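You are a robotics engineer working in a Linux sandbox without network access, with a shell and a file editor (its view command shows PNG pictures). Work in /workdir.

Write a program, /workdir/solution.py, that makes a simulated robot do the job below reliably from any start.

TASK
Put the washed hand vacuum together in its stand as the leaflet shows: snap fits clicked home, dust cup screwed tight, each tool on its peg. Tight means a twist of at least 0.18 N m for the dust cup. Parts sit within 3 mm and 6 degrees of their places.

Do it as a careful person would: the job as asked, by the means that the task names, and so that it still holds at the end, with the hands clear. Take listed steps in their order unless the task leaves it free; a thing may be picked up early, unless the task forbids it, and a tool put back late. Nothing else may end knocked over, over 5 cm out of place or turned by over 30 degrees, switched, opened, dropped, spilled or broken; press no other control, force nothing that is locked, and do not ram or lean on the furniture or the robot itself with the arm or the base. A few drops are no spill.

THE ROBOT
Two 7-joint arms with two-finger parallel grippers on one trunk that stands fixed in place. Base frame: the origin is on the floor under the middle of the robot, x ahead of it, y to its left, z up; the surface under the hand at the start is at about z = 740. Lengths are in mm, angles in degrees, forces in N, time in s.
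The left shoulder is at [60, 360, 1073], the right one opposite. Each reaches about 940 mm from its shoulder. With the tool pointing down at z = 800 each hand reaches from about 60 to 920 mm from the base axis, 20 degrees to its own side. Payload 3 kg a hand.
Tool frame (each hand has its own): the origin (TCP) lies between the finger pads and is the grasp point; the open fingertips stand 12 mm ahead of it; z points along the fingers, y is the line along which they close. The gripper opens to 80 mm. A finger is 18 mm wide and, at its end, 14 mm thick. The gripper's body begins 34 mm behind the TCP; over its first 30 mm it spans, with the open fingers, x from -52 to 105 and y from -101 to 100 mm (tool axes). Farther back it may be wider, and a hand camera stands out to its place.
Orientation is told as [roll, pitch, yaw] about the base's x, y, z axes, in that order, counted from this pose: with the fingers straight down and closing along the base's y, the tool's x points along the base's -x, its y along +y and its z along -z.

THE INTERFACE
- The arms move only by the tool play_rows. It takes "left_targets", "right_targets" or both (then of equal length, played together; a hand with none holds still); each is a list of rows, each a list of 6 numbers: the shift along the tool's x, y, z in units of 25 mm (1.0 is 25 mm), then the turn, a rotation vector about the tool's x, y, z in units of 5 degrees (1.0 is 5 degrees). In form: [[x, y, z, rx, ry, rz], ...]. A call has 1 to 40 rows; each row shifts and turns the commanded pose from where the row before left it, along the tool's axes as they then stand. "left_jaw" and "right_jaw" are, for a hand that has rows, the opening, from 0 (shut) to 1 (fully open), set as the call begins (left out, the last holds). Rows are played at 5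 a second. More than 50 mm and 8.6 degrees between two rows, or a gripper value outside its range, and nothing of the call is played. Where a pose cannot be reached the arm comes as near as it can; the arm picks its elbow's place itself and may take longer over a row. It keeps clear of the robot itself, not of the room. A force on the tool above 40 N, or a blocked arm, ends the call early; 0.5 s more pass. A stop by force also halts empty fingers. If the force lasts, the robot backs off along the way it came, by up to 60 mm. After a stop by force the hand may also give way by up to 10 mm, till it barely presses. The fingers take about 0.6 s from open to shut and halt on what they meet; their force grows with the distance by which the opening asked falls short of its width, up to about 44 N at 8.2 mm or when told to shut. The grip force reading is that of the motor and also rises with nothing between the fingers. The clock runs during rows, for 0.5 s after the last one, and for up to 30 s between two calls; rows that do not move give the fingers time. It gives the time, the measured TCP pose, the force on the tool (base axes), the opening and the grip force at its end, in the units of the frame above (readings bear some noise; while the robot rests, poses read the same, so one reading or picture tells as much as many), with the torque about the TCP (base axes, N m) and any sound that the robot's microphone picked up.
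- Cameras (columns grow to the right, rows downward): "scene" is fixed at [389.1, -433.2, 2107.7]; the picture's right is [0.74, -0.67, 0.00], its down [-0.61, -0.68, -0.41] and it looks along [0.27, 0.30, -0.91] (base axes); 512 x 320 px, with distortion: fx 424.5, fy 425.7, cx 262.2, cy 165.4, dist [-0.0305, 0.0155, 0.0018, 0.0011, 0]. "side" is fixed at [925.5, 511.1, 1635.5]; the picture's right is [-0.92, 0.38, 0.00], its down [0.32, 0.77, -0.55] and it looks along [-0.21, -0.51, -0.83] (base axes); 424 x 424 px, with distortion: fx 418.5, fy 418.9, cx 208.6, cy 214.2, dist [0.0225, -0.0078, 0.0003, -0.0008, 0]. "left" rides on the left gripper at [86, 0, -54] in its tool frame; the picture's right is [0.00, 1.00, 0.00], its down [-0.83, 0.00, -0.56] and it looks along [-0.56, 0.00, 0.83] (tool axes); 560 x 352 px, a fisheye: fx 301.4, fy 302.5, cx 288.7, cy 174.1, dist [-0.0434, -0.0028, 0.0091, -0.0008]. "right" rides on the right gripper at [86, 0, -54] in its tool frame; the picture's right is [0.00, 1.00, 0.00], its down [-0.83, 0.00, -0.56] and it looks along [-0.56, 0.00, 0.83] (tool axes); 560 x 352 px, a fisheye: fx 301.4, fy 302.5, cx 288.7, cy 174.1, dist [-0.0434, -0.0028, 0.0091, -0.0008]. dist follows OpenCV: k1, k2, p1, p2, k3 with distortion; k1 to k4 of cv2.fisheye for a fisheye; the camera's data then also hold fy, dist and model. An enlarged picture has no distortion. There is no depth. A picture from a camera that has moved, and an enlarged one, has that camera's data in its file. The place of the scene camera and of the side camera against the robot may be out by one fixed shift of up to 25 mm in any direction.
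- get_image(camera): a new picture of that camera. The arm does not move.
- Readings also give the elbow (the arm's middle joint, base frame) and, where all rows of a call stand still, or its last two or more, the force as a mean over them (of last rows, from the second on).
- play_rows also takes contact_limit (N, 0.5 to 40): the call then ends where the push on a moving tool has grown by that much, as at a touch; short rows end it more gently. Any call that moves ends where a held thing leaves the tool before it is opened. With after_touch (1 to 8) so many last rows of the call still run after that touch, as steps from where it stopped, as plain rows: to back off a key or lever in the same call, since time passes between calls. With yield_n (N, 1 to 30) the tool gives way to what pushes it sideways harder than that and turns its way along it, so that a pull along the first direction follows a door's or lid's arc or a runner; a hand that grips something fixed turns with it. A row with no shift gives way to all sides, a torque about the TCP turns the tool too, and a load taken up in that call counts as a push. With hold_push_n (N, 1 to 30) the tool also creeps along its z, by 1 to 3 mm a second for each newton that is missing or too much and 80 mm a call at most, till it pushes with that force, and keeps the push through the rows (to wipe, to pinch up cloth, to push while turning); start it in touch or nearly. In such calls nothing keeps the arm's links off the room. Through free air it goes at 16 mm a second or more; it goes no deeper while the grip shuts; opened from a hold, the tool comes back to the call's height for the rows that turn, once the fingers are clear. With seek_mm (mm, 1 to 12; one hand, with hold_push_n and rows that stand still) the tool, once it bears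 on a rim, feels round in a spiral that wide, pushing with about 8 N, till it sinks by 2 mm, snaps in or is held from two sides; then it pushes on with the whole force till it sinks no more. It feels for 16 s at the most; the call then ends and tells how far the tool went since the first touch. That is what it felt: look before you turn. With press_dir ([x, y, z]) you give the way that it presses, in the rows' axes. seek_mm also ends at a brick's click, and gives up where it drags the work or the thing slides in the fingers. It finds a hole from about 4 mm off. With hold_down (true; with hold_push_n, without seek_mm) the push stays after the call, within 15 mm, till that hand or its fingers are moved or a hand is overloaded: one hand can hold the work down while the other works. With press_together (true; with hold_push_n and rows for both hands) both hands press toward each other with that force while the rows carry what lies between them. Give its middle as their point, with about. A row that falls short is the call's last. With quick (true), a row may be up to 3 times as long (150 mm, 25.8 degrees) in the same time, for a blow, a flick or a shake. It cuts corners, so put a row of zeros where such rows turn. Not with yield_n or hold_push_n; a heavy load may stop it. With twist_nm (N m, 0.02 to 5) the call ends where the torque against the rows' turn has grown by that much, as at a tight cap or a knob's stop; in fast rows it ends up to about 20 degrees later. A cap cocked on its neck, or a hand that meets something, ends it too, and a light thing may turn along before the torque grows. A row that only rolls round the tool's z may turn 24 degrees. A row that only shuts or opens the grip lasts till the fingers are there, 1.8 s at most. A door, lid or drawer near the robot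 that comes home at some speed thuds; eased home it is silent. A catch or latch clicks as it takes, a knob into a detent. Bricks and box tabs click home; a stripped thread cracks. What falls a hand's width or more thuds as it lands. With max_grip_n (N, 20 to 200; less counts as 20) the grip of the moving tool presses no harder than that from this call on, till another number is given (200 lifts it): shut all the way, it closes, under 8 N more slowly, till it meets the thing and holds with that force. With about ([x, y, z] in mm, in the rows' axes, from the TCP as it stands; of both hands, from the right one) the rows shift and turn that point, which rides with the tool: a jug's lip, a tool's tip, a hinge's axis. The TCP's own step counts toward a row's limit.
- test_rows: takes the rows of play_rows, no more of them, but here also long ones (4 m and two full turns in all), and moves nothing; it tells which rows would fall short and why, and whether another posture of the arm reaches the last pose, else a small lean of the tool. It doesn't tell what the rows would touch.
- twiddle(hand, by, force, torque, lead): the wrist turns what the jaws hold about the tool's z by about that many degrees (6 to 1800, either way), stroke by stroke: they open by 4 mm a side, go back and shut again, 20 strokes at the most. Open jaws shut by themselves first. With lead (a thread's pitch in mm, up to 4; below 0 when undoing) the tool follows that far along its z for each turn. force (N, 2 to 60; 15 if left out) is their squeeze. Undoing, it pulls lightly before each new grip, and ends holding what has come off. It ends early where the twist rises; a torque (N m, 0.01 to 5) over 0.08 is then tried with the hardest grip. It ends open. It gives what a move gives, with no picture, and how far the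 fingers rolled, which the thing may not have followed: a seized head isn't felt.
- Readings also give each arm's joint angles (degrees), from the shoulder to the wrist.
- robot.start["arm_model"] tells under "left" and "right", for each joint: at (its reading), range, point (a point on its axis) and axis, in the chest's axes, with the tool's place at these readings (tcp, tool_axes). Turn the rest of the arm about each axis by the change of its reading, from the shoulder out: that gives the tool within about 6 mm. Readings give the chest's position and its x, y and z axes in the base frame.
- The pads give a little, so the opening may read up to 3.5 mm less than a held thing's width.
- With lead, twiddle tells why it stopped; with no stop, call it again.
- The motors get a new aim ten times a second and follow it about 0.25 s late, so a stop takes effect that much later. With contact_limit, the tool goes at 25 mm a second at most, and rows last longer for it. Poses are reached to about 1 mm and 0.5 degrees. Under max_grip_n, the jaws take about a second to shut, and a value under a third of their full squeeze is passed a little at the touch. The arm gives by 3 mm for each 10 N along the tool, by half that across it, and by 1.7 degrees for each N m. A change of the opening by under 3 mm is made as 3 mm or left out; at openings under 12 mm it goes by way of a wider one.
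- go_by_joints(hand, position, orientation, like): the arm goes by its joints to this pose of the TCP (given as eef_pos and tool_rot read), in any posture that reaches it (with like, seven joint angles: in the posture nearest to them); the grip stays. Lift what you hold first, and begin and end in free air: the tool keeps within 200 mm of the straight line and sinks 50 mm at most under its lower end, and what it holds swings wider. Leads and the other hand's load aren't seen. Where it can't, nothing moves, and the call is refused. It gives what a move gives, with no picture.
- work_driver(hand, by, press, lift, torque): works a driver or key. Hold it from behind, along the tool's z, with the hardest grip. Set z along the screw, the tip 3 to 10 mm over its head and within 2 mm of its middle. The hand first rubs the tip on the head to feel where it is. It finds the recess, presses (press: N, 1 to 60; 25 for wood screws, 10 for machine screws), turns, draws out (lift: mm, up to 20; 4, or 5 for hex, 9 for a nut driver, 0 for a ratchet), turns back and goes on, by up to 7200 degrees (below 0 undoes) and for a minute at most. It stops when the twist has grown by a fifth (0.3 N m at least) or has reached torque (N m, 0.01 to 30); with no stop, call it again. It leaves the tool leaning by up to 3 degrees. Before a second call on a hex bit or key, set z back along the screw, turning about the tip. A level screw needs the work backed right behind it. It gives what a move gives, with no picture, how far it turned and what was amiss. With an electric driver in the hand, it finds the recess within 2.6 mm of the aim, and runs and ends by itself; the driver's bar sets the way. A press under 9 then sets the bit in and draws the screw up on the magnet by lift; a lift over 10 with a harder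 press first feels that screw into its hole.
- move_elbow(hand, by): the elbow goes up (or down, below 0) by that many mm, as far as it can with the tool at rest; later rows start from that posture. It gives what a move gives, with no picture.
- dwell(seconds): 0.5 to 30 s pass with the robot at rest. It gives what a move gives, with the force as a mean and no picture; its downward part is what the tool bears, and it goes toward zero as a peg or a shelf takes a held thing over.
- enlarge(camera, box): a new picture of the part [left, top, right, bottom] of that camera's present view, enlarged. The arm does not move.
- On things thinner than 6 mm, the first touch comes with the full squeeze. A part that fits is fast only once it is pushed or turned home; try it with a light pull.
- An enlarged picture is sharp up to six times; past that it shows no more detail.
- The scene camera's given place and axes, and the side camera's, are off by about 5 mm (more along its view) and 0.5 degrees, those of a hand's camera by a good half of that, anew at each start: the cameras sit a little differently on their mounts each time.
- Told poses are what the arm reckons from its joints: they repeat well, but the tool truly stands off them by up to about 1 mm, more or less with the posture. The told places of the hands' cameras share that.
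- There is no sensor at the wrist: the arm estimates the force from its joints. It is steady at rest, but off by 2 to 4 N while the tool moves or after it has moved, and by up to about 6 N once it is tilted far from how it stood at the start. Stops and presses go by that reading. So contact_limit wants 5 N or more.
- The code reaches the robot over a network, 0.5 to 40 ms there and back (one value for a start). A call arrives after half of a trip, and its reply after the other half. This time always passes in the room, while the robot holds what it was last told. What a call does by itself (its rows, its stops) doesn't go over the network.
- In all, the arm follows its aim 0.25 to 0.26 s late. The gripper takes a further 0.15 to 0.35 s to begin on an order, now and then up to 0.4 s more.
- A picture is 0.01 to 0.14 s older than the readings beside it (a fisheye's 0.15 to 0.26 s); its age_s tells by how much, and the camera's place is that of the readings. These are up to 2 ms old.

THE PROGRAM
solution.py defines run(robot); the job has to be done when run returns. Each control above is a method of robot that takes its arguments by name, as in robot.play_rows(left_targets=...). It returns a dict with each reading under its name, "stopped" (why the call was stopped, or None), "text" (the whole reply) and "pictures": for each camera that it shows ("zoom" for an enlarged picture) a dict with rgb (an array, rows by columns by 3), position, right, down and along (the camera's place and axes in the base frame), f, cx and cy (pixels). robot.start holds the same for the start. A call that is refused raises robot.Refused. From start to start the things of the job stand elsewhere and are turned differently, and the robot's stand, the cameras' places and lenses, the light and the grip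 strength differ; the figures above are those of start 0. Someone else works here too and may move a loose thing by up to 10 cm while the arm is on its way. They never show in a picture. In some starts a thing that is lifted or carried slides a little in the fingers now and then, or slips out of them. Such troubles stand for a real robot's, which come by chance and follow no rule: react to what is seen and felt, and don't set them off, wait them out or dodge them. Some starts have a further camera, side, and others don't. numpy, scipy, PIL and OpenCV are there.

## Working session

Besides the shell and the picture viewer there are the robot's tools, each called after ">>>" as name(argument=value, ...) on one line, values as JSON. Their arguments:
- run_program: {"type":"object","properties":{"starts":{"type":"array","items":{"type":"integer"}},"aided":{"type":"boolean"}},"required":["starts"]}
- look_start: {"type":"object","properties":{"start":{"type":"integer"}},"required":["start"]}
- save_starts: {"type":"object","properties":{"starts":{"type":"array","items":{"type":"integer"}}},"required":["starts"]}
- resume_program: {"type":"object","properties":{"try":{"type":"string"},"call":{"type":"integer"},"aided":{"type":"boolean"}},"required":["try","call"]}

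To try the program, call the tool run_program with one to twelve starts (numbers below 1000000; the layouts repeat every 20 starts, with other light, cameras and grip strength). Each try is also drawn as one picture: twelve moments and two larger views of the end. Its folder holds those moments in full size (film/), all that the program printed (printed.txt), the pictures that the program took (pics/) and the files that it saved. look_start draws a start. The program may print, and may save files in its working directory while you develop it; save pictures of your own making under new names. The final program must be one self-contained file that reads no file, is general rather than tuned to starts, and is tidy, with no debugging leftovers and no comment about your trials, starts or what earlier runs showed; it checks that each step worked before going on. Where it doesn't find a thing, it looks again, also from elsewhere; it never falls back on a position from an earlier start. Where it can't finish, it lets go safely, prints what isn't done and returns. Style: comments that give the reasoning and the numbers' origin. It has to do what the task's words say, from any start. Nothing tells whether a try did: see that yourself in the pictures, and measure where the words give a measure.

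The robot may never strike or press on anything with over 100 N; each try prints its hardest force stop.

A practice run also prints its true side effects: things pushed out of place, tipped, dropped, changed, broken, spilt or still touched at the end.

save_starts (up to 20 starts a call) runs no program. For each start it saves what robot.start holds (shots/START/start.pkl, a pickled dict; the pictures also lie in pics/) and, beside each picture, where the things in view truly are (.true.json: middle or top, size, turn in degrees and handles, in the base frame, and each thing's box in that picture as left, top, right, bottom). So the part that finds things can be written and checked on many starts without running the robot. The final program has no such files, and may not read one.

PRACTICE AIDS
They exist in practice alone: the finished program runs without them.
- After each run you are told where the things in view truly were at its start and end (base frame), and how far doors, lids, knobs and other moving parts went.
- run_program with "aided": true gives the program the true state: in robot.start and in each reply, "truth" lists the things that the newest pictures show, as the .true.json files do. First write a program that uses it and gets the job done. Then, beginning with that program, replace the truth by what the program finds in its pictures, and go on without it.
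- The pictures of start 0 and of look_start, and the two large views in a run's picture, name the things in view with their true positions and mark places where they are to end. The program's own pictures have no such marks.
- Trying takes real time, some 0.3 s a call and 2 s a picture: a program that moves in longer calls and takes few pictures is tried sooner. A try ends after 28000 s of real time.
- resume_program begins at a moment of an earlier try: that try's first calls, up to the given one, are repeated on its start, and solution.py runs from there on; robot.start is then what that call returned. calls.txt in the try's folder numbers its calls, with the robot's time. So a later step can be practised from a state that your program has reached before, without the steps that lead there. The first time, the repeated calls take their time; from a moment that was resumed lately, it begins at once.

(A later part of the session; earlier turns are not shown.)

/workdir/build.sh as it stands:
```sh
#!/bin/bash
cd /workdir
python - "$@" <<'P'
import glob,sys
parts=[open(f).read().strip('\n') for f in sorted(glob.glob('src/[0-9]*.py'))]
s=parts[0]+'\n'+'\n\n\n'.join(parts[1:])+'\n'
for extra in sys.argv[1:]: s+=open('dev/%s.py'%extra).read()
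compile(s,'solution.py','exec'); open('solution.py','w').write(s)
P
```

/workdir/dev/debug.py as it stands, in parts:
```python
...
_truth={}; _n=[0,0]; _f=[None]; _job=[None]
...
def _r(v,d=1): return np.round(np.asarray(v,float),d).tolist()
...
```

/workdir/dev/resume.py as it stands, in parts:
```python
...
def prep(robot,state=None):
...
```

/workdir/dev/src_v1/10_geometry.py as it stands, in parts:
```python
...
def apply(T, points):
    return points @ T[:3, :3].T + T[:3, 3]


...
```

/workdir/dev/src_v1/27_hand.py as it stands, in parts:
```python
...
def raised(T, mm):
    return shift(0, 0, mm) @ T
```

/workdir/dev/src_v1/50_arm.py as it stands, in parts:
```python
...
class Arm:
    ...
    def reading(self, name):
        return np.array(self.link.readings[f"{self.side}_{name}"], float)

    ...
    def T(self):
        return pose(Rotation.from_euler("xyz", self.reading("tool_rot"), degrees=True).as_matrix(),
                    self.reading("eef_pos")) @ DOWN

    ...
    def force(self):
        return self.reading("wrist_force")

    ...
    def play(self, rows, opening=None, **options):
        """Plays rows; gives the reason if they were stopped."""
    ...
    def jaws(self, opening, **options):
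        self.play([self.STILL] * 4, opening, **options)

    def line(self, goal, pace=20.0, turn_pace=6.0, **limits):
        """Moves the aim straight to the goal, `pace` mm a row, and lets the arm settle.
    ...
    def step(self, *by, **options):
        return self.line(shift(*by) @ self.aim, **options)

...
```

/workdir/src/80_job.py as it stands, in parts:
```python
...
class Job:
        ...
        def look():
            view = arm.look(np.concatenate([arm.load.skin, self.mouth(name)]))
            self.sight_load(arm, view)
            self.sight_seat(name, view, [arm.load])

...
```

```bash
cd /workdir; cat src/50_arm.py src/30_views.py
```

```text
# ======================================================================================
# Driving the arms
# ======================================================================================

TOUCH = 8       # N: a guarded move ends here, clear of the force reading's 4 N of drift


class Link:
    """The line to the robot. It keeps the latest readings and all that the microphone has heard."""

    def __init__(self, robot):
        self.robot, self.readings, self.sounds = robot, robot.start, []

    def call(self, control, **arguments):
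        try:
            reply = getattr(self.robot, control)(**{key: value for key, value in arguments.items() if value is not None})
        except self.robot.Refused as refusal:
            raise Trouble(f"{control} was refused: {refusal}") from None
        if "left_eef_pos" in reply:
            self.readings = reply
        for line in reply["text"].splitlines():
            if line.startswith("heard:"):
                self.sounds += line[6:].replace(",", " ").split()
        return reply


class Arm:
    STILL = [0.0] * 6

    def __init__(self, link, side):
        start = link.robot.start
        self.link, self.side, self.outward = link, side, 1 if side == "left" else -1
        self.chain = Chain(start["arm_model"][side], pose(np.transpose(start["chest axes"]), start["chest position"]),
                           self.outward)
        self.aim = self.T       # the pose last commanded
        self.mount = Mount()
        self.first_view = View(start["pictures"][side], self.mount, self.T, self.opening)
        self.held, self.grip, self.held_width = None, None, None      # the part's name, its pose in the tool, its width

    def reading(self, name):
        return np.array(self.link.readings[f"{self.side}_{name}"], float)

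    @property
    def T(self):
        return pose(Rotation.from_euler("xyz", self.reading("tool_rot"), degrees=True).as_matrix(),
                    self.reading("eef_pos")) @ DOWN

    @property
    def joints(self):
        return self.reading("joint angles")

    @property
    def force(self):
        return self.reading("wrist_force")

    @property
    def opening(self):
        return float(self.reading("gripper_width"))

    @property
    def load(self):
        # The foam goes oval between the pads. Taken for round, it would seem farther off than it is.
        squeeze = np.clip(round(2 * SHAPES["foam"].radius - 0.4 - self.opening), 0, 6) if self.held == "foam" else 0
        return Thing(self.held, self.T @ self.grip, squeeze)

    def balls(self):
        """The hand and what it holds, in the tool frame."""
        balls = hand_balls(round(self.opening))
        if self.held:
            balls = np.concatenate([balls, np.c_[apply(self.grip, SHAPES[self.held].skin[:200]), np.full(200, 3)]])
        return balls

    def play(self, rows, opening=None, **options):
        """Plays rows; gives the reason if they were stopped."""
        if opening is not None:
            options[self.side + "_jaw"] = float(np.clip(opening / 80, 0, 1))
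        for k in range(0, len(rows), 40):
            stopped = self.link.call("play_rows", **{self.side + "_targets": rows[k:k + 40]}, **options)["stopped"]
            if stopped:
                return stopped
        return None

    def jaws(self, opening, **options):
        self.play([self.STILL] * 4, opening, **options)

    def line(self, goal, pace=20.0, turn_pace=6.0, **limits):
        """Moves the aim straight to the goal, `pace` mm a row, and lets the arm settle.

        The joints move in steps that leave the tool some 0.3 mm to either side of its aim. Correcting
        by the readings would only add a second such error, so the rows count from the aim.
        """
        start = self.aim
        mm, degrees = apart(start, goal)
        count = max(1, math.ceil(mm / pace), math.ceil(degrees / turn_pace))
        marks = [between(start, goal, k / count) for k in range(count + 1)]
        steps = [inverse(a) @ b for a, b in zip(marks, marks[1:])]
        rows = [np.r_[T[:3, 3] / 25, np.degrees(rotvec(T[:3, :3])) / 5].tolist() for T in steps]
        stopped = self.play(rows + [self.STILL] * 3, **limits)
        self.aim = goal
        if stopped:     # the aim then lies on the line, as far along as the tool got
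            way, got = (np.r_[T[:3, 3] - start[:3, 3], 50 * rotvec(start[:3, :3].T @ T[:3, :3])] for T in (goal, self.T))
            self.aim = between(start, goal, way @ got / (way @ way)) if way @ way > 1 else self.T
        return stopped

    def step(self, *by, **options):
        return self.line(shift(*by) @ self.aim, **options)

    def must_go_on(self, stopped):
        """Whether a move is to be taken up again after this stop. Soft parts seem to leave the tool when they don't."""
        if stopped and "left the tool" not in stopped:
            raise Trouble(f"the {self.side} arm was {stopped}")
        if self.held and self.opening < self.held_width - 4:
            name, self.held = self.held, None
            raise Trouble(f"the {name} slipped out of the fingers")
        return bool(stopped)

    def reach(self, goal, **options):
        """Goes to the goal in a straight line through free air."""
        for _ in range(4):
            if max(apart(self.aim, goal)) > 0.05 and self.must_go_on(self.line(goal, **options)):
                continue
            if max(apart(self.T, goal)) < 1.3:
                return
            self.aim = self.T       # more than the joints' steps explain: the robot's aim isn't the one reckoned here
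        if max(apart(self.T, goal)) > 4:
            raise Trouble(f"the {self.side} arm falls short of its goal")

    def hop(self, goal, posture):
        """Goes to the goal by the joints, ending in about that posture."""
        R = (goal @ DOWN)[:3, :3]
        yaw = math.atan2(R[1, 0], R[0, 0])
        rest = turn(Z, -math.degrees(yaw))[:3, :3] @ R      # taken apart this way, a level tool is no special case
        angles = np.degrees([math.atan2(-rest[1, 2], rest[1, 1]), math.atan2(-rest[2, 0], rest[0, 0]), yaw])
        for _ in range(3):
            try:
                stopped = self.link.call("go_by_joints", hand=self.side, position=goal[:3, 3].tolist(),
                                         orientation=angles.tolist(), like=posture.tolist())["stopped"]
            except Trouble:     # refused: over a short hop the straight line is nearly the same way
                return self.reach(goal, contact_limit=2 * TOUCH)
            self.aim = self.T if stopped else goal
            if not self.must_go_on(stopped):
                return

    def look(self, points=None):
        """A picture from this hand's camera: all of it, or enlarged round the given points."""
        if points is None:
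            picture = self.link.call("get_image", camera=self.side)["pictures"][self.side]
        else:
            # The camera rides with the tool, so the first picture tells where in the frame a point is.
            uv = self.first_view.pixels(apply(self.first_view.tool @ inverse(self.T), points))
            size = np.array(self.first_view.rgb.shape[1::-1])
            low, high = np.clip(uv.min(0), 0, size), np.clip(uv.max(0), 0, size)
            half = np.clip((high - low).max() / 2 + 15, 45, size[1] // 2 - 1)
            middle = np.clip((low + high) / 2, half, size - half)
            box = [int(v) for v in (*(middle - half), *(middle + half))]
            picture = self.link.call("enlarge", camera=self.side, box=box)["pictures"]["zoom"]
        return View(picture, self.mount, self.T, self.opening)


# ======================================================================================
# Pictures, and fitting shapes to their edges
# ======================================================================================

SIGHT = 410.0       # farther off, a pixel of a plain view covers well over a millimetre, and the view is slanted
# The share of its edges that a thing must show in an enlarged view. Most parts show 0.55 to 0.9, and chance
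# edges give up to 0.35. The soft parts have few and strong edges; the stand has many faint ones.
SEEN = defaultdict(lambda: 0.45, ring=0.55, foam=0.55, stand=0.3)


class Thing:
    def __init__(self, name, T, squeeze=0):
        self.name, self.shape, self.T = name, oval(name, squeeze) if squeeze else SHAPES[name], T

    @property
    def centre(self):
        return apply(self.T, self.shape.middle)

    @property
    def axis(self):
        return self.T[:3, 2]

    @property
    def skin(self):
        return apply(self.T, self.shape.skin)

    @property
    def foot(self):
        return apply(self.T, self.shape.edge_at)[:, 2].min()

    def distance(self, points):
        return self.shape.distance(apply(inverse(self.T), points))

    def end_for_end(self):
        """The thing the other way round, with its body in about the same place."""
        if abs(self.axis[2]) > 0.99:
            return Thing(self.name, self.T @ about(turn(X, 180), self.shape.middle))
        if all(abs(rest[2, 2] - self.axis[2]) > 0.2 for rest in self.shape.rests()):      # it is propped on something
            return Thing(self.name, self.T @ about(turn(X, 180), self.shape.belly))
        return Thing(self.name, about(turn(Z, 180), apply(self.T, self.shape.belly)) @ self.T)


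class Mount:
    """What is learnt about a hand camera."""

    def __init__(self):
        self.T = np.eye(4)      # how far it truly sits off its told place
        self.whites = []        # how the table has looked in its pictures


class View:
    """A picture from a hand camera, with the pose and the opening of that hand."""

    def __init__(self, picture, mount, tool, opening):
        self.picture, self.mount, self.tool, self.opening = picture, mount, tool, opening
        u, _, v = np.linalg.svd(np.c_[picture["right"], picture["down"], picture["along"]])
        self.told = pose(u @ v, picture["position"])
        self.rgb = np.asarray(picture["rgb"])
        self.kept = {}

    @property
    def T(self):
        return self.told @ self.mount.T

    @property
    def eye(self):
        return self.T[:3, 3]

    def pixels(self, points):
        p = self.picture
        x, y, z = np.moveaxis(apply(inverse(self.T).astype(points.dtype), points), -1, 0)
        if p.get("model") == "fisheye":
            r = np.hypot(x, y) + 1e-6
            theta = np.minimum(np.arctan2(r, z), 1.4)
            k, t2 = [float(v) for v in p["dist"]], theta * theta
            s = theta * (1 + t2 * (k[0] + t2 * (k[1] + t2 * (k[2] + t2 * k[3])))) / r
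        else:
            s = 1 / np.maximum(z, 1e-3)
        return np.stack([p["f"] * x * s + p["cx"], p.get("fy", p["f"]) * y * s + p["cy"]], -1)

    def within(self, uv, border=3):
        rows, cols = self.rgb.shape[:2]
        u, v = uv[..., 0], uv[..., 1]
        return (u > border) & (u < cols - 1 - border) & (v > border) & (v < rows - 1 - border)

    def behind_hand(self, points):
        """Which points the hand's own fingers and body hide, with 1.5 mm to spare."""
        back = inverse(self.tool)
        eye = apply(back, self.eye)
        ray = apply(back, points) - eye
        ray[np.abs(ray) < 1e-6] = 1e-6
        hidden = np.zeros(len(points), bool)
        for low, high in np.concatenate([finger_boxes(self.opening), BODY_BOXES[:1]]):
            a, b = (low - 1.5 - eye) / ray, (high + 1.5 - eye) / ray
            enter, leave = np.minimum(a, b).max(1), np.maximum(a, b).min(1)
            hidden |= (enter < leave) & (enter < 1) & (leave > 0)
        return hidden

    def shows(self, points, others=()):
        seen = self.within(self.pixels(points)) & ~self.behind_hand(points)
        for other in others:
            back = inverse(other.T)
            seen[seen] = ~other.shape.blocks(apply(back, points[seen]), apply(back, self.eye))
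        return seen

    def tones(self, uv, blur):
        """The picture at these places, on a scale that lifts the dark tones, so that black parts keep their edges."""
        if blur not in self.kept:
            self.kept[blur] = cv2.GaussianBlur(1e4 * np.log(self.rgb.astype(np.float32) + 40), (0, 0), blur).astype(np.uint16)
        return cv2.remap(self.kept[blur], uv.astype(np.float32), None, cv2.INTER_LINEAR,
                         borderMode=cv2.BORDER_REPLICATE) / np.float32(100)

    def paints(self):
        """For each paint, how well (0 to 100) each pixel matches it."""
        if "paints" not in self.kept:
            red, green, blue = np.moveaxis(np.log(cv2.GaussianBlur(self.rgb.astype(np.float32), (0, 0), 1) + 10), 2, 0)
            cues = np.dstack([(red + green + blue) / 3, red - green, blue - green])
            if self.picture.get("model") == "fisheye":      # an enlarged view may show no table; it goes by the plain ones
                spots = np.dstack(np.meshgrid(*(np.arange(*span, 15.0) for span in WORK_AREA), TABLE_Z)).reshape(-1, 3)
                u, v = self.pixels(spots[self.shows(spots)]).astype(int).T
                # The table is what isn't wood-coloured, and of that the brighter part.
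                table = cues[v, u][cues[v, u, 1] - cues[v, u, 2] < 0.35]
                self.mount.whites.append(np.median(table[table[:, 0] >= np.percentile(table[:, 0], 40)], 0))
                cues -= self.mount.whites[-1]
            else:
                cues -= np.median(self.mount.whites, 0)
            misses = (np.sum(((cues - np.float32(look)) / np.float32([light, hue, hue])) ** 2, 2)
                      for *look, light, hue in PAINTS.values())
            self.kept["paints"] = np.array([np.round(100 * np.exp(-miss / 4)).astype(np.int8) for miss in misses])
        return self.kept["paints"]

    def edges_near(self, points, tangents, reach):
        """Looks across each model edge, `reach` mm to either side.

        Gives the direction in space in which it looked, and for 31 places along it the offset in mm
        and the strength (0 to 1) of the picture edge there.
        """
        uv = self.pixels(points)
        slopes = np.stack([self.pixels(points + 0.1 * e) - uv for e in np.eye(3)], 1) / 0.1
        along = unit(np.einsum("nk,nkj->nj", tangents, slopes))
        across = along[:, ::-1] * (1, -1)
        direction = np.einsum("nkj,nj->nk", slopes, across)
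        scale = np.maximum(np.linalg.norm(direction, axis=1), 1e-3)         # pixels per mm
        step = max(0.5, reach * np.median(scale) / 15)
        blur = 1.0 if step < 1.4 else 2.0 if step < 2.8 else 4.0
        places = np.arange(-17, 18) * step
        line = uv[:, None] + places[:, None] * across[:, None]
        profile = sum(self.tones(line + aside * along[:, None], blur) for aside in (-2, 0, 2)) / 3
        contrast = np.sqrt(np.mean((profile[:, 2:] - profile[:, :-2]) ** 2, 2)) / (2 * step) * 2.5 * math.hypot(blur, 1)
        left, middle, right = contrast[:, :-2], contrast[:, 1:-1], contrast[:, 2:]
        peak = (middle > left) & (middle >= right)
        fine = 0.5 * (left - right) / np.minimum(left + right - 2 * middle, -1e-6)
        offset = (places[2:-2] + np.clip(fine, -0.5, 0.5) * step) / scale[:, None]
        # A step of 8 on this scale is 8 % in brightness: plain to see, and well above the grain.
        return unit(direction), offset, np.where(peak, middle ** 2 / (middle ** 2 + 8.0 ** 2), 0)


def visible_edges(thing, view, others=()):
    index = thing.shape.edges_seen_from(apply(inverse(thing.T), view.eye))
    others = [o for o in others if o is not thing]
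    return index[view.shows(apply(thing.T, thing.shape.edge_at[index]), others)]


def fit(things, views, slack, others=(), reaches=(3.0, 1.5, 0.8), mounts=(), axes=np.eye(3)):
    """Moves the things till their edges lie on those of the pictures.

    slack gives for each thing how far its pose may be out (mm along the three axes, then degrees
    about them). The places of the cameras in `mounts` are fitted too. Returns for each thing the
    share of its visible edge points that found an edge within half of the last reach.
    """
    spread = np.concatenate([np.asarray(s, float) * (1, 1, 1, *[math.radians(1)] * 3) for s in slack]
                            + [MOUNT_SLACK] * len(mounts))
    moved = np.zeros(len(spread))
    found = [0.0] * len(things)
    for reach in reaches:
        blocks = []
        for (k, thing), view in itertools.product(enumerate(things), views):
            if np.linalg.norm(thing.centre - view.eye) > SIGHT + thing.shape.bound:
                continue
            index = visible_edges(thing, view, [*things, *others])
            if len(index) < 10:
                continue
            points = apply(thing.T, thing.shape.edge_at[index])
            direction, offset, strength = view.edges_near(points, thing.shape.tangent[index] @ thing.T[:3, :3].T, reach)
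            slope = np.zeros((len(index), len(spread) // 6, 6))
            slope[:, k] = np.c_[direction @ axes, np.cross(points - thing.centre, direction) @ axes]
            if view.mount in mounts:
                own = view.T[:3, :3]
                slope[:, len(things) + mounts.index(view.mount)] = -np.c_[
                    direction @ own, np.cross(points - view.eye, direction) @ own]
            blocks.append((slope.reshape(len(index), -1) * spread, offset, strength, np.full(len(index), k)))
        if not blocks:
            break
        slope, offset, strength, owner = (np.concatenate(column) for column in zip(*blocks))
        step = np.zeros(len(spread))        # in units of the slack, so that the prior is the identity
        for width in reach * np.array([0.6, 0.5, 0.4, 0.33, 0.27, 0.27]):
            miss = offset - (slope @ step)[:, None]
            vote = strength * np.exp(-0.5 * (miss / width) ** 2)
            share = vote / (vote.sum(1, keepdims=True) + 0.1)
            # Neighbouring points err together, so each counts as a measurement good to 1 mm only.
            weight = share.sum(1)
            step = np.linalg.solve(slope.T @ (slope * weight[:, None]) + np.eye(len(step)),
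                                   slope.T @ np.sum(share * offset, 1) - moved)
        moved += step
        miss = offset - (slope @ step)[:, None]
        hit = np.max(strength * np.exp(-0.5 * (2 * miss / reach) ** 2), 1)
        changes = (step * spread).reshape(-1, 6)
        for k, thing in enumerate(things):
            thing.T = about(nudge((changes[k].reshape(2, 3) @ axes.T).ravel()), thing.centre) @ thing.T
            found[k] = hit[owner == k].mean() if np.any(owner == k) else 0.0
        for mount, change in zip(mounts, changes[len(things):]):
            mount.T = mount.T @ nudge(change)
    return found


def refit(thing, views, slack, others=(), axes=np.eye(3)):
    """Fits one thing with a narrow, a middling and a wide search, and keeps what the pictures bear out best.

    A wide search could lock onto a neighbouring edge although the thing is just where it was thought.
    So the farther a result lies beyond the slack, the more edges it has to show.
    """
    others, guesses = [o for o in others if o is not thing], []
    for scale, reaches in ((1, (1.5, 0.8, 0.8)), (2, (3, 1.5, 0.8, 0.8)), (5, (9, 5, 2.5, 1.3, 0.8))):
        guess = copy.copy(thing)
        share, = fit([guess], views, [scale * np.array(slack)], others, reaches, axes=axes)
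        move = np.r_[(guess.centre - thing.centre) @ axes, np.degrees(rotvec(guess.T[:3, :3] @ thing.T[:3, :3].T)) @ axes]
        guesses.append((share - 0.006 * np.linalg.norm(move / np.maximum(slack, 0.2)), share, guess.T))
    _, share, thing.T = max(guesses, key=lambda guess: guess[0])
    return share
```

```bash
cd /workdir; cat src/35_finder.py; cat dev/resume.py dev/exp.py dev/chaos.py dev/ed.py
```

```text
# ======================================================================================
# Finding things anywhere on the table
# ======================================================================================

class Plan:
    """A view redrawn as if its camera looked straight down.

    In such a picture, moving a thing over the table shifts each of its points in proportion, so a
    whole grid of places can be tried at once. Its layers hold the evidence (below zero: against) for
    edges in 8 directions and for each paint; where the view shows nothing they are zero.
    """
    HALF = 420      # mm round the spot under the camera; farther out the view is too slanted

    def __init__(self, view, step):
        self.view, self.eye, self.cell = view, view.eye, step / 3
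        marks = np.arange(-self.HALF, self.HALF, self.cell)
        self.size = len(marks)
        spots = np.dstack(np.broadcast_arrays(self.eye[0] + marks[:, None], self.eye[1] + marks, TABLE_Z)).astype(np.float32)
        uv = view.pixels(spots).astype(np.float32)
        shown = view.shows(spots[::3, ::3].reshape(-1, 3)).reshape(spots[::3, ::3].shape[:2])
        shown = cv2.erode(cv2.resize(shown.astype(np.uint8), uv.shape[:2]), np.ones((5, 5)), borderValue=0)
        dx, dy = np.gradient(view.tones(uv, 1.0 if self.cell < 2 else 2.0), axis=(0, 1))
        xx, xy, yy = ((a * b).mean(2) for a, b in ((dx, dx), (dx, dy), (dy, dy)))
        # Strong edges saturate, and a step counts for less where there are steps all round it.
        level = xx + yy + cv2.GaussianBlur(xx + yy, (0, 0), 3) / 2 + 1.5 ** 2
        self.layers = np.zeros((8 + len(PAINTS), self.size, self.size), np.int8)
        for k, direction in enumerate(np.arange(8) * np.pi / 8):      # of the edge; the step runs across it
            across = (yy - xx) * math.cos(2 * direction) - 2 * xy * math.sin(2 * direction)
            match = np.maximum(across, 0) ** 3 / (xx + yy + 1e-3) ** 2 / level
            self.layers[k] = 150 * cv2.GaussianBlur(cv2.dilate(match, np.ones((3, 3))), (0, 0), 0.8) - 45
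        for k, paint in enumerate(view.paints(), 8):
            self.layers[k] = cv2.remap(paint, uv, None, cv2.INTER_NEAREST) - 55
        self.layers *= shown > 0

    def evidence(self, shape, T, offsets):
        """How well the shape fits at T, moved by each of the offsets in x (rows) and in y (columns)."""
        edges, skin = shape.sketch(apply(inverse(T), self.eye) - shape.middle)
        sight = apply(T, np.concatenate([shape.edge_at[edges], shape.skin[skin]])) - self.eye
        tangent = shape.tangent[edges] @ T[:3, :3].T
        along = tangent[:, :2] - sight[:len(edges), :2] * (tangent[:, 2] / sight[:len(edges), 2])[:, None]
        layer = np.concatenate([np.round(np.arctan2(along[:, 1], along[:, 0]) * 8 / np.pi).astype(int) % 8,
                                8 + shape.skin_paint[skin]])
        zoom = ((TABLE_Z - self.eye[2]) / self.cell / sight[:, 2])[:, None, None]
        index = np.clip((sight[:, :2, None] + offsets) * zoom + self.HALF / self.cell + 0.5, 0, self.size - 1).astype(np.int32)
        rows = (layer[:, None].astype(np.int32) * self.size + index[:, 0]) * self.size
        return self.layers.take(rows[:, :, None] + index[:, 1, None, :]).sum(0, dtype=np.int32) / (100 * len(layer))


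def surface_under(spots, supports):
    """Height of the table, of a tray's floor or of the stand's plate under these spots."""
    height = np.full(spots.shape[:-1], TABLE_Z, float)
    for support in supports:
        inside = support.distance(np.concatenate([spots[..., :2], np.full((*height.shape, 1), TABLE_Z + 3)], -1)) < 0
        height[inside] = TABLE_Z + FLOORS[support.name]
    return height


def all_headings(shape, rests, step):
    """The rests at headings so close that the thing's ends are never out by much more than `step`."""
    poses = []
    for rest in rests:
        upright = abs(rest[2, 2]) > 0.999
        reach = shape.radius if upright else shape.bound
        count = 1 if upright and shape.round else 2 * math.ceil(math.pi * reach / (2.6 * step))
        poses += [turn(Z, 360 * k / count) @ rest for k in range(count)]
    return poses


def in_work_area(spots):
    low, high = np.transpose(WORK_AREA)
    return np.all((spots[..., :2] > low) & (spots[..., :2] < high), -1)


def candidates(name, poses, plans, count, supports=(), possible=in_work_area):
    """The likeliest places of a thing, from trying each of the poses on a grid over the table."""
    shape, step = SHAPES[name], 3 * plans[0].cell
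    offsets = step * (np.arange(18) - 8.5)
    found = []
    for x, y in itertools.product(*(np.arange(low + 9 * step, high + 9 * step, 18 * step) for low, high in IN_REACH)):
        middle = np.array([x, y, TABLE_Z + 30.0])
        near = [p for p in plans if np.hypot(*(middle - p.eye)[:2]) < Plan.HALF - 80
                and p.view.within(p.view.pixels(middle), -30)]
        spots = np.dstack(np.broadcast_arrays(x + offsets[:, None], y + offsets))
        floor = surface_under(spots, supports)
        allowed = possible(np.dstack([spots, floor]))
        levels = [(z, allowed & (floor == z)) for z in np.unique(floor[allowed])]
        if name == "ring":
            levels += [(z + BOSS_SEAT, there) for z, there in levels]
        for (z, there), T in itertools.product(levels if near else (), poses):
            score = sum(p.evidence(shape, shift(x, y, z) @ T, offsets) for p in near) / math.sqrt(len(near)) - 9 * ~there
            best = np.unravel_index(np.argmax(score), score.shape)
            found.append((score[best], Thing(name, shift(*spots[best], z) @ T)))
    kept = []
    for _, thing in sorted(found, key=lambda item: -item[0]):
        if all(np.linalg.norm(thing.centre - k.centre) > 4 * step or apart(thing.T, k.T)[1] > 50 for k in kept):
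            kept.append(thing)
        if len(kept) == count:
            break
    return kept


def best_views(thing, views, count=4):
    """The nearest views that show the thing."""
    showing = [v for v in views if v.shows(thing.skin[:40]).mean() > (0.6 if thing.name in PARTS else 0.2)
               and np.linalg.norm(v.eye - thing.centre) < SIGHT + thing.shape.bound]
    return sorted(showing, key=lambda v: np.linalg.norm(v.eye - thing.centre))[:count]


def colour_match(thing, views, others):
    matches = [np.zeros(1)]
    for view in views:
        index = thing.shape.skin_seen_from(apply(inverse(thing.T), view.eye))[:80]
        index = index[view.shows(apply(thing.T, thing.shape.skin[index]), [o for o in others if o is not thing])]
        u, v = np.round(view.pixels(apply(thing.T, thing.shape.skin[index]))).astype(int).T
        matches.append(view.paints()[thing.shape.skin_paint[index], v, u] / 100)
    return np.concatenate(matches).mean()


def plausible(thing, view, others):
    """A factor (0 to 1) on the share of edges that a close view bears out.

    The parts are alike in outline but not in colour: the right one matches by 0.2 even in the hand's
    shadow, a wrong one by about half of that. And a few edges prove nothing.
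    """
    return min(colour_match(thing, [view], others) / 0.2, 1) * min(len(visible_edges(thing, view, others)) / 80, 1)


def wrong_end(thing, view, others):
    """The filter's two ends differ only in the hole. Tells whether the one in view belies the pose."""
    foot_in_view = apply(inverse(thing.T), view.eye)[2] < thing.shape.middle[2]
    disc = np.array([(r * math.cos(a), r * math.sin(a), 1) for r in range(2, 10) for a in np.arange(48) * np.pi / 24])
    points = apply(thing.T, disc * (1, 1, 0 if foot_in_view else thing.shape.height))
    seen = view.shows(points, others)
    if seen.mean() < 0.5:
        raise Trouble("the filter's end is hidden")
    tones = view.tones(view.pixels(points[None, seen]), 2.0)[0].mean(1)
    # The shut end is evenly shaded to within 0.7 %. The hole upsets that by 3 % even in shadow.
    uneven = np.median(np.abs(tones - disc[seen] @ np.linalg.lstsq(disc[seen], tones, rcond=None)[0]))
    return (uneven > 1.5) != foot_in_view


def resting_slack(thing, mm):
    """What may be unknown about a thing that rests on something: mostly its place and its heading."""
    if abs(thing.axis[2]) < 0.99:
        return mm, mm, mm ** 2 / 6 + 0.1, 2, 2, 3 * mm       # it may lie across a rim
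    return mm, mm, 0.2, 0.1, 0.1, 0.01 if thing.shape.round else 120 * mm / max(thing.shape.radius, 20)

import pickle as _pk2
def prep(robot,state=None):
    old=_pk2.load(open('/workdir/shots/9/start.pkl','rb'))
    st=dict(robot.start)
    for k in ('arm_model','chest axes','chest position'): st.setdefault(k,old[k])
    st['pictures']={h:robot.get_image(camera=h)['pictures'][h] for h in('left','right')}
    robot.start=st
    job=Job(robot)
    if state:
        n,things,seated,mounts,tight=_pk2.load(open('/workdir/runs/'+state,'rb'))
        job.bench.things={k:Thing(*v) for k,v in things.items()}; job.bench.seated=list(seated); job.tight,job.bench.screwed,job.link.sounds=tight; job.bench.begun=bool(seated)
        for a,m in zip(job.arms,mounts): a.mount.T=m
    return job

_Job=Job
_run=run
def run(robot):
    global Job
    job=prep(robot,'042_start557/state0998.pkl'); job.bench.lost['mattress']=job.bench.things['mattress'].centre
    Job=lambda robot: job
    _run(robot)

# ---- chaos: drop each part once ----
_rng=[None]; _dropped=set()
def _drop(arm):
    arm.jaws(arm.opening+_rng[0].uniform(3.2,6)); arm.play([Arm.STILL]*4); arm.jaws(0,max_grip_n=GRIP)
    _log('## CHAOS drop',arm.held,_r(arm.T[:3,3])); _dropped.add(arm.held)
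    arm.must_go_on('left the tool')
_reach=Arm.reach; _hop=Arm.hop; _plan={}
def _mode(arm):
    if _rng[0] is None: _rng[0]=np.random.default_rng(int(abs(arm.link.robot.start['left_eef_pos'][0])*10+abs(arm.link.robot.start['right_eef_pos'][1])*1000)+CHAOS_SEED)
    if arm.held not in _plan: _plan[arm.held]='none' if _rng[0].random()>(0.8 if arm.held=='ring' else CHAOS_P) or arm.held not in CHAOS_PARTS else _rng[0].choice(['lift','carry','near'],p=CHAOS_MODES)
    return None if arm.held in _dropped else _plan[arm.held]
def _creach(self,goal,**o):
    if self.held and _mode(self)=='lift' and goal[2,3]-self.aim[2,3]>60 and not o:
        _reach(self,between(self.aim,goal,_rng[0].uniform(0.5,1))); _drop(self)
    return _reach(self,goal,**o)
def _chop(self,goal,posture):
    if self.held and _mode(self)=='carry':
        j=self.joints+(posture-self.joints)*_rng[0].uniform(0.3,1); _hop(self,self.chain.forward(j[None])[0][0],j); _drop(self)
    return _hop(self,goal,posture)
_insert=Job.insert
def _cinsert(self,arm,station):
    if _mode(arm)=='near':
        g=raised(station.part,station.rise)@inverse(arm.grip); self.travel(arm,g,station.posture)
        for _ in range(20):
            a=_rng[0].uniform(0,6.28); d=_rng[0].uniform(25,55)*np.array([math.cos(a),math.sin(a),0])
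            if self.bench.clearance(placed(arm.balls(),np.array([shift(d)@g,shift(d/2)@g]))).min()>10: arm.reach(shift(d)@g); break
        _drop(arm)
    return _insert(self,arm,station)
Job.insert=_cinsert
Arm.reach=_creach; Arm.hop=_chop
CHAOS_SEED=2; CHAOS_P=0.3; CHAOS_PARTS=list(PARTS); TRIES=4; CHAOS_MODES=[0,0.15,0.85]
def sub(p,old,new,count=1):
    s=open(p).read(); assert old in s,(p,old); open(p,'w').write(s.replace(old,new,count))
def between(p,a,b,new):
    s=open(p).read(); i=s.index(a); j=s.index(b,i) if b else len(s); open(p,'w').write(s[:i]+new+s[j:])
J='src/80_job.py'; B='src/60_bench.py'; P='src/70_planner.py'; A='src/50_arm.py'; V='src/30_views.py'; F='src/35_finder.py'
```

```bash
cd /workdir; cat dev/ringlog.py; cat dev/debug.py; python dev/ringlog.py runs/050_start2013/log.txt | head -80
```

```text
import sys,re
L=open(sys.argv[1]).read().split('\n'); i=next(k for k,l in enumerate(L) if 'CHAOS drop ring' in l) if any('CHAOS drop ring' in l for l in L) else 0
pin=[]; intake=False; last=None
for l in L[i:]:
    if l.startswith('>> install filter'): break
    if l.startswith('>> take'): intake=True
    if intake and ' n4 ' in l and ' w ' in l:
        w,f=l.split(' w ')[1].split()[:2]
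        if not pin or pin[-1][0]!='@': pass
        if float(w)<52: pin.append(w+'/'+f); last=l[:l.index(' Tz')]
        continue
    if l.startswith(('>> take','>> shove','>> put_down','>> insert','!! TROUBLE in take','!! TROUBLE in shove','!! TROUBLE in insert','##')) or 'map ring' in l or (intake and ' ring share' in l):
        if pin: print('     pinch',len(pin),' '.join(pin[-12:]),'|',last); pin=[]
        if ' ring share' in l and float(l.split('share ')[1][:4])<0.4: continue
        print(re.sub(r' moved.*deg','',l)[:150])
    if l.startswith(('!!','>> insert')): intake=False

# ---- debug ----
import time as _time, traceback as _tb, pickle as _pk
_NAMES={'battery pack':'battery','motor unit':'motor','sealing ring':'ring','pleated filter':'filter','foam sleeve':'foam','mesh strainer':'strainer','dust cup':'cup','nose cone':'cone','extension tube':'tube','crevice nozzle':'crevice','dusting brush':'brush','mattress nozzle':'mattress','vacuum stand':'stand'}
_truth={}; _n=[0,0]; _f=[None]; _job=[None]
def _log(*a):
    if _f[0] is None: _f[0]=open('log.txt','w')
    print(*a,file=_f[0],flush=True)
def _r(v,d=1): return np.round(np.asarray(v,float),d).tolist()
_call=Link.call
def _dcall(self,control,**a):
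    _n[0]+=1
    try: r=_call(self,control,**a)
    except Trouble as e: _log(_n[0],control,'REFUSED',e,a); raise
    for t in r.get('truth') or []: _truth[_NAMES.get(t['name'])]=t
    if 'left_eef_pos' in r:
        h=a.get('hand') or ('left' if 'left_targets' in a else 'right')
        extra=[l for l in r['text'].split('\n') if l.startswith('heard')]
        _log(_n[0],control[:4],h[0],'n%d'%len(a.get(h+'_targets',[])),r[h+'_eef_pos'],_r(r[h+'_tool_rot'],1),'F',r[h+'_wrist_force'],'Tz',r[h+'_torque'][2],'w',r[h+'_gripper_width'],r[h+'_grip_force'],(r['stopped'] or '')[:110],*extra, *([_r(np.array(r[h+'_joint angles'])-a['like'],0)] if 'like' in a and np.abs(np.array(r[h+'_joint angles'])-a['like']).max()>5 else []))
    return r
Link.call=_dcall
_refit=refit
def refit(thing,views,slack,others=(),axes=np.eye(3)):
    T0=thing.T; c0=thing.centre
    share=_refit(thing,views,slack,others,axes); _n[1]+=1
    t=_truth.get(thing.name)
    _log('   fit',_n[1],thing.name,'share %.2f'%share,'at',_r(thing.centre),'tilt %.1f'%angle(thing.axis,Z),'moved',_r(thing.centre-c0),'%.1f deg'%apart(T0,thing.T)[1],*(['| truth',_r(t['centre'],0),t['tilt'],'err',_r(thing.centre-t['centre'])] if t else []))
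    v=views[-1]; im=(255*(v.rgb[...,::-1]/255.)**.7).astype(np.uint8).copy()
    for u,w in v.pixels(apply(thing.T,thing.shape.edge_at[visible_edges(thing,v,others)]))[::2]: cv2.circle(im,(int(round(u*16)),int(round(w*16))),12,(0,255,0),-1,cv2.LINE_AA,4)
    cv2.putText(im,'%d %s %.2f'%(_n[1],thing.name,share),(5,20),0,.7,(0,255,255),2)
    cv2.imwrite('fit%03d.jpg'%_n[1],im)
    _pk.dump((thing.name,T0,thing.T,[(cv2.imencode('.png',v.rgb)[1],{k:x for k,x in v.picture.items() if k!='rgb'},v.mount.T,v.tool,v.opening) for v in views],slack,[(o.name,o.T) for o in others if o is not thing],axes,t),open('fit%03d.pkl'%_n[1],'wb'))
    return share
def _wrap(name):
    f=getattr(Job,name)
    def g(self,*a,**k):
        _job[0]=self
        _log('>>',name,*[x if isinstance(x,str) else x.side for x in a if isinstance(x,(str,Arm))],*['%s cost %.1f rise %d %d grasp %s'%(x.name,x.cost,x.source.rise,x.target.rise,_r(np.r_[x.grasp.T[:3,3],x.grasp.T[:3,2]],2)) for x in a if isinstance(x,Move)],'cpu %.0f'%_time.process_time())
        try: r=f(self,*a,**k)
        except Trouble as e: _log('!! TROUBLE in',name,e); raise
        if isinstance(r,(bool,np.bool_)): _log('<<',name,r)
        if name=='survey':
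            for n,t in self.bench.things.items(): _log('   map',n,_r(t.centre),round(angle(t.axis,Z)),*([_r(t.centre-_truth[n]['centre'])] if n in _truth else []))
        if name in('survey','install','screw_cup'):
            _pk.dump((_n[0],{k:(t.name,t.T) for k,t in self.bench.things.items()},self.bench.seated,[a.mount.T for a in self.arms],(self.tight,self.bench.screwed,self.link.sounds)),open('state%04d.pkl'%_n[0],'wb'))
        return r
    setattr(Job,name,g)
for _m in 'survey check_ends check_seated search secure take put_down insert press tamp install screw_cup recover shove'.split(): _wrap(_m)
## CHAOS drop ring [728.2, 100.2, 959.4]
   map ring [726.5, 309.9, 770.6] 90 [0.5, -0.1, -0.4]
>> take ring cost 4.9 rise 130 72 grasp [-2.82, 0.0, 16.78, 0.64, 0.0, -0.77] cpu 94
   fit 47 ring share 0.90 at [724.5, 310.5, 770.6] tilt 89.3 | truth [726.0, 310.0, 771.0] 90 err [-1.5, 0.5, -0.4]
   fit 48 ring share 0.92 at [724.9, 310.0, 770.6] tilt 89.3 | truth [726.0, 310.0, 771.0] 90 err [-1.1, -0.0, -0.4]
   fit 49 ring share 0.80 at [724.7, 310.4, 770.6] tilt 89.1 | truth [726.0, 310.0, 771.0] 90 err [-1.3, 0.4, -0.4]
     pinch 8 49.0/0.0 49.0/0.0 47.9/0.1 47.9/0.1 47.9/0.0 47.9/0.1 47.9/0.0 47.1/0.4 | 334 play l n4 [723.9, 324.4, 773.8] [-5.2, 48.9, 86.9] F [1.8, 0.5, 0.1]
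!! TROUBLE in take the ring isn't in the fingers as it should be
   map ring [727.4, 309.8, 770.6] 90 [0.4, -0.2, 0.6]
>> take ring cost 5.6 rise 130 72 grasp [-2.82, 0.0, 16.78, 0.64, 0.0, -0.77] cpu 115
   fit 58 ring share 0.90 at [725.5, 310.8, 770.4] tilt 89.3 | truth [727.0, 310.0, 770.0] 90 err [-1.5, 0.8, 0.4]
   fit 59 ring share 0.93 at [725.6, 310.3, 770.4] tilt 89.7 | truth [727.0, 310.0, 770.0] 90 err [-1.4, 0.3, 0.4]
   fit 60 ring share 0.84 at [725.5, 310.7, 770.3] tilt 89.1 | truth [727.0, 310.0, 770.0] 90 err [-1.5, 0.7, 0.3]
     pinch 25 46.1/0.0 46.1/0.1 46.1/0.0 46.1/0.1 45.1/0.1 45.1/0.1 45.1/0.1 45.1/0.0 45.1/0.1 44.0/0.1 44.0/0.1 44.0/0.1 | 462 play l n4 [725.7, 324.9, 773.4] [-4.8, 48.9, 86.0] F [1.6, 1.0, 1.5]
!! TROUBLE in take the jaws find no light grip
   map ring [728.0, 281.5, 748.3] 0 [-0.0, -0.5, 0.3]
>> take ring cost 3.9 rise 130 72 grasp [0.0, 0.0, 13.8, 0.0, 0.0, -1.0] cpu 128
   fit 62 ring share 0.76 at [728.3, 283.4, 748.6] tilt 0.1 | truth [728.0, 282.0, 748.0] 180 err [0.3, 1.4, 0.6]
   fit 63 ring share 0.75 at [728.0, 283.0, 748.9] tilt 0.2 | truth [728.0, 282.0, 748.0] 180 err [0.0, 1.0, 0.9]
   fit 64 ring share 0.72 at [728.1, 283.3, 748.9] tilt 0.3 | truth [728.0, 282.0, 748.0] 180 err [0.1, 1.3, 0.9]
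     pinch 8 49.0/0.1 49.0/0.0 47.9/0.2 47.9/0.1 47.9/0.1 47.9/0.1 47.9/0.1 47.3/0.4 | 551 play l n4 [728.7, 283.3, 760.4] [-0.2, 0.0, -15.0] F [-0.6, 0.3, 1.0]
!! TROUBLE in take the ring isn't in the fingers as it should be
```

```bash
cd /workdir; export OMP_NUM_THREADS=1 OPENBLAS_NUM_THREADS=1; grep -n -A40 "fit 64 ring" runs/050_start2013/log.txt | cut -c1-190 | head -40; ls runs/050_start2013/*.pkl | grep state; cat dev/p6.py
```

```text
632:   fit 64 ring share 0.72 at [728.1, 283.3, 748.9] tilt 0.3 moved [0.1, 0.3, 0.0] 0.0 deg | truth [728.0, 282.0, 748.0] 180 err [0.1, 1.3, 0.9]
633-536 play l n10 [728.7, 283.3, 760.4] [-0.2, 0.0, -15.0] F [-0.6, 0.3, 1.0] Tz -0.1 w 59.0 0.0 
634-537 play l n4 [728.7, 283.2, 760.4] [-0.2, 0.0, -15.0] F [-0.6, 0.3, 0.9] Tz -0.11 w 49.0 0.1 
635-538 play l n4 [728.7, 283.3, 760.4] [-0.2, 0.0, -15.0] F [-0.6, 0.3, 1.0] Tz -0.1 w 54.1 0.0 
636-539 play l n4 [728.7, 283.3, 760.4] [-0.2, 0.0, -15.0] F [-0.6, 0.3, 0.9] Tz -0.09 w 49.0 0.0 
637-540 play l n4 [728.7, 283.2, 760.4] [-0.2, 0.0, -15.0] F [-0.6, 0.4, 1.0] Tz -0.11 w 54.1 0.1 
638-541 play l n4 [728.7, 283.2, 760.4] [-0.2, 0.0, -15.0] F [-0.5, 0.3, 0.9] Tz -0.1 w 47.9 0.2 
639-542 play l n4 [728.7, 283.3, 760.4] [-0.2, 0.0, -15.0] F [-0.6, 0.3, 1.0] Tz -0.1 w 54.1 0.1 
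640-543 play l n4 [728.7, 283.3, 760.4] [-0.2, 0.0, -15.0] F [-0.6, 0.3, 0.9] Tz -0.11 w 47.9 0.1 
641-544 play l n4 [728.7, 283.2, 760.4] [-0.2, 0.0, -15.0] F [-0.5, 0.3, 0.9] Tz -0.12 w 54.1 0.1 
642-545 play l n4 [728.7, 283.2, 760.4] [-0.2, 0.0, -15.0] F [-0.6, 0.4, 1.0] Tz -0.11 w 47.9 0.1 
643-546 play l n4 [728.7, 283.2, 760.4] [-0.2, 0.0, -15.0] F [-0.6, 0.2, 1.1] Tz -0.12 w 54.1 0.0 
644-547 play l n4 [728.7, 283.3, 760.4] [-0.2, 0.0, -15.0] F [-0.5, 0.3, 1.0] Tz -0.11 w 47.9 0.1 
645-548 play l n4 [728.7, 283.3, 760.4] [-0.2, 0.0, -15.0] F [-0.6, 0.3, 0.9] Tz -0.11 w 54.1 0.0 
646-549 play l n4 [728.7, 283.3, 760.4] [-0.2, 0.0, -15.0] F [-0.5, 0.3, 0.9] Tz -0.1 w 47.9 0.1 
647-550 play l n4 [728.7, 283.3, 760.4] [-0.2, 0.0, -15.0] F [-0.6, 0.3, 1.0] Tz -0.11 w 54.1 0.0 
648-551 play l n4 [728.7, 283.3, 760.4] [-0.2, 0.0, -15.0] F [-0.6, 0.3, 1.0] Tz -0.09 w 47.3 0.4 
649-552 play l n10 [729.1, 283.3, 774.5] [-0.2, 0.0, -15.0] F [0.4, 0.3, -2.4] Tz -0.08 w 46.9 0.0 
650-553 play l n9 [728.1, 283.4, 890.7] [-0.1, -0.2, -15.0] F [0.6, -0.7, -1.4] Tz -0.17 w 46.9 0.0 
651-   fit 65 ring share 0.17 at [726.8, 283.8, 880.2] tilt 0.9 moved [-1.3, 0.5, 0.8] 0.7 deg | truth [729.0, 283.0, 748.0] 180 err [-2.2, 0.8, 132.2]
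652-   fit 66 ring share 0.18 at [729.8, 282.9, 879.8] tilt 20.2 moved [-0.1, -0.0, 0.1] 0.0 deg | truth [729.0, 283.0, 748.0] 180 err [0.8, -0.1, 131.8]
653-   fit 67 ring share 0.23 at [719.9, 286.3, 886.2] tilt 3.1 moved [-6.5, 2.4, 6.4] 18.9 deg | truth [729.0, 283.0, 748.0] 180 err [-9.1, 3.3, 138.2]
654-   fit 68 ring share 0.17 at [728.2, 283.2, 869.5] tilt 0.7 moved [0.0, -0.1, 0.1] 0.5 deg | truth [729.0, 283.0, 748.0] 180 err [-0.8, 0.2, 121.5]
655-   fit 69 ring share 0.16 at [729.5, 282.8, 871.0] tilt 19.2 moved [-0.4, -0.1, 1.3] 1.0 deg | truth [729.0, 283.0, 748.0] 180 err [0.5, -0.2, 123.0]
656-   fit 70 ring share 0.15 at [726.5, 283.8, 869.9] tilt 19.3 moved [0.1, -0.0, 0.2] 0.5 deg | truth [729.0, 283.0, 748.0] 180 err [-2.5, 0.8, 121.9]
657-!! TROUBLE in take the ring isn't in the fingers as it should be
658-!! TROUBLE in install the ring isn't in the fingers as it should be
659->> recover cpu 129
660-555 play r n4 [420.2, -420.1, 1060.0] [0.0, 0.1, 0.1] F [0.4, -0.4, 0.0] Tz 0.03 w 80.1 0.1 
661-556 play l n4 [728.1, 283.4, 890.6] [-0.1, -0.2, -15.0] F [0.6, -0.6, -1.5] Tz -0.17 w 57.0 0.2 
662-557 go_b l n0 [646.5, 348.6, 989.6] [0.6, -0.2, -9.9] F [2.3, 0.3, 0.8] Tz 0.04 w 57.0 0.0 
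663-558 go_b l n0 [536.8, 396.0, 1047.4] [0.4, -0.2, -4.8] F [1.8, 1.9, -1.0] Tz -0.04 w 57.0 0.1 
664-559 go_b l n0 [420.2, 420.1, 1059.6] [0.0, -0.1, 0.0] F [0.5, 0.1, -0.4] Tz -0.05 w 57.0 0.0 
665-560 play l n3 [420.2, 420.0, 1059.6] [0.0, -0.1, 0.0] F [0.5, 0.1, -0.4] Tz -0.06 w 57.0 0.0 
runs/050_start2013/state0093.pkl
runs/050_start2013/state0117.pkl
runs/050_start2013/state0188.pkl
runs/050_start2013/state0224.pkl
runs/050_start2013/state0311.pkl
runs/050_start2013/state0404.pkl
runs/050_start2013/state0528.pkl
exec(open('dev/p5.py').read().split("\nif __name__")[0])
CASES=[(100,[13,-40]),(103,[41,-31]),(108,[76,28]),(117,[39,6]),(110,[-25,26]),(109,[3,-58])]
def setup(s,xy):
    link,arms,B,P=world(s)
    for o in('battery','motor'): B.things[o].T=B.seat(o); B.seated.append(o)
    rng=np.random.default_rng(0); t=None
    for _ in range(20):
        t=t or drop(B,'ring',B.seat('battery')[:2,3]+xy+rng.normal(0,.5,2),rng)
    B.things['ring']=t; return B,P,t
def G(lean,wall):
    x,_,z=apply(turn(Y,abs(lean)),np.array([9,0,PAD-12]))
    g=grasp_at('ring',lean,1.8-z,0,2-x)
    return g._replace(T=shift(0,wall*22.8,0)@g.T,width=3.6 if wall else g.width)
if __name__=='__main__':
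  for s,xy in CASES:
    B,P,t=setup(s,xy); print(s,xy,t.axis.round(2),t.foot.round())
    src=P.alike('ring',t.T); allr=np.array([t.T@turn(Z,d) for d in range(0,360,15)])
    for wall in(0,1,-1):
        out=[]
        for lean in range(-80,81,20):
            g=G(lean,wall); S=allr
            fingers=B.clearance(placed(box_balls(finger_boxes(g.width+10),6,1.2),S@g.T),('ring',))>0
            hand=B.clearance(placed(hand_balls(round(g.width+10)),S@g.T),('ring',))>0
            out.append('%d:%d/%d/%d/%d'%(lean,fingers.sum(),hand.sum(),len(P.stations('ring',S,g,g.width+10,48,steepest=72)),len(P.stations('ring',src,g,g.width+10,48,steepest=72))))
        print('  wall',wall,' '.join(out),flush=True)
```

```bash
cd /workdir; export OMP_NUM_THREADS=1 OPENBLAS_NUM_THREADS=1; sed -n 533,540p runs/050_start2013/calls.txt | cut -c1-150
cat > dev/exp.py <<'E'

def run(robot):
    job=prep(robot,'050_start2013/state0528.pkl'); arm=job.arms[0]
    k=[0]
    def pic(tag):
        v=arm.look(apply(arm.T,np.array([[x,y,12.] for x in(-30,30) for y in(-35,35)]))); k[0]+=1
        im=v.rgb[...,::-1].copy(); cv2.putText(im,tag,(5,25),0,.8,(0,255,255),2); cv2.imwrite('e%02d.jpg'%k[0],im)
        print(tag,_r(arm.T[:3,3]),_r(arm.force),arm.opening,arm.reading('grip_force'),_truth.get('ring',{}).get('centre'),_truth.get('ring',{}).get('size'))
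    pic('start')
    for i in range(10):
        arm.step(0,0,-0.5); print(_r(arm.aim[2,3]),_r(arm.T[2,3]),_r(arm.force))
        if arm.force[2]>4.5: break
    arm.line(raised(arm.aim,arm.T[2,3]+0.4-arm.aim[2,3])); pic('floor')
    base=arm.aim
    for w in (48,47,46,44,40):
        arm.jaws(w,max_grip_n=200); arm.play([Arm.STILL]*2); pic('w%d'%w)
        print(arm.step(0,0,8,pace=2)); pic('up%d'%w)
        arm.line(base,pace=2); arm.jaws(56)
E
./build.sh debug resume exp
```

```text
533 836.8 s enlarge
534 842.0 s play_rows
535 842.0 s enlarge
536 844.9 s play_rows
537 846.5 s play_rows
538 848.0 s play_rows
539 849.7 s play_rows
540 851.3 s play_rows
```

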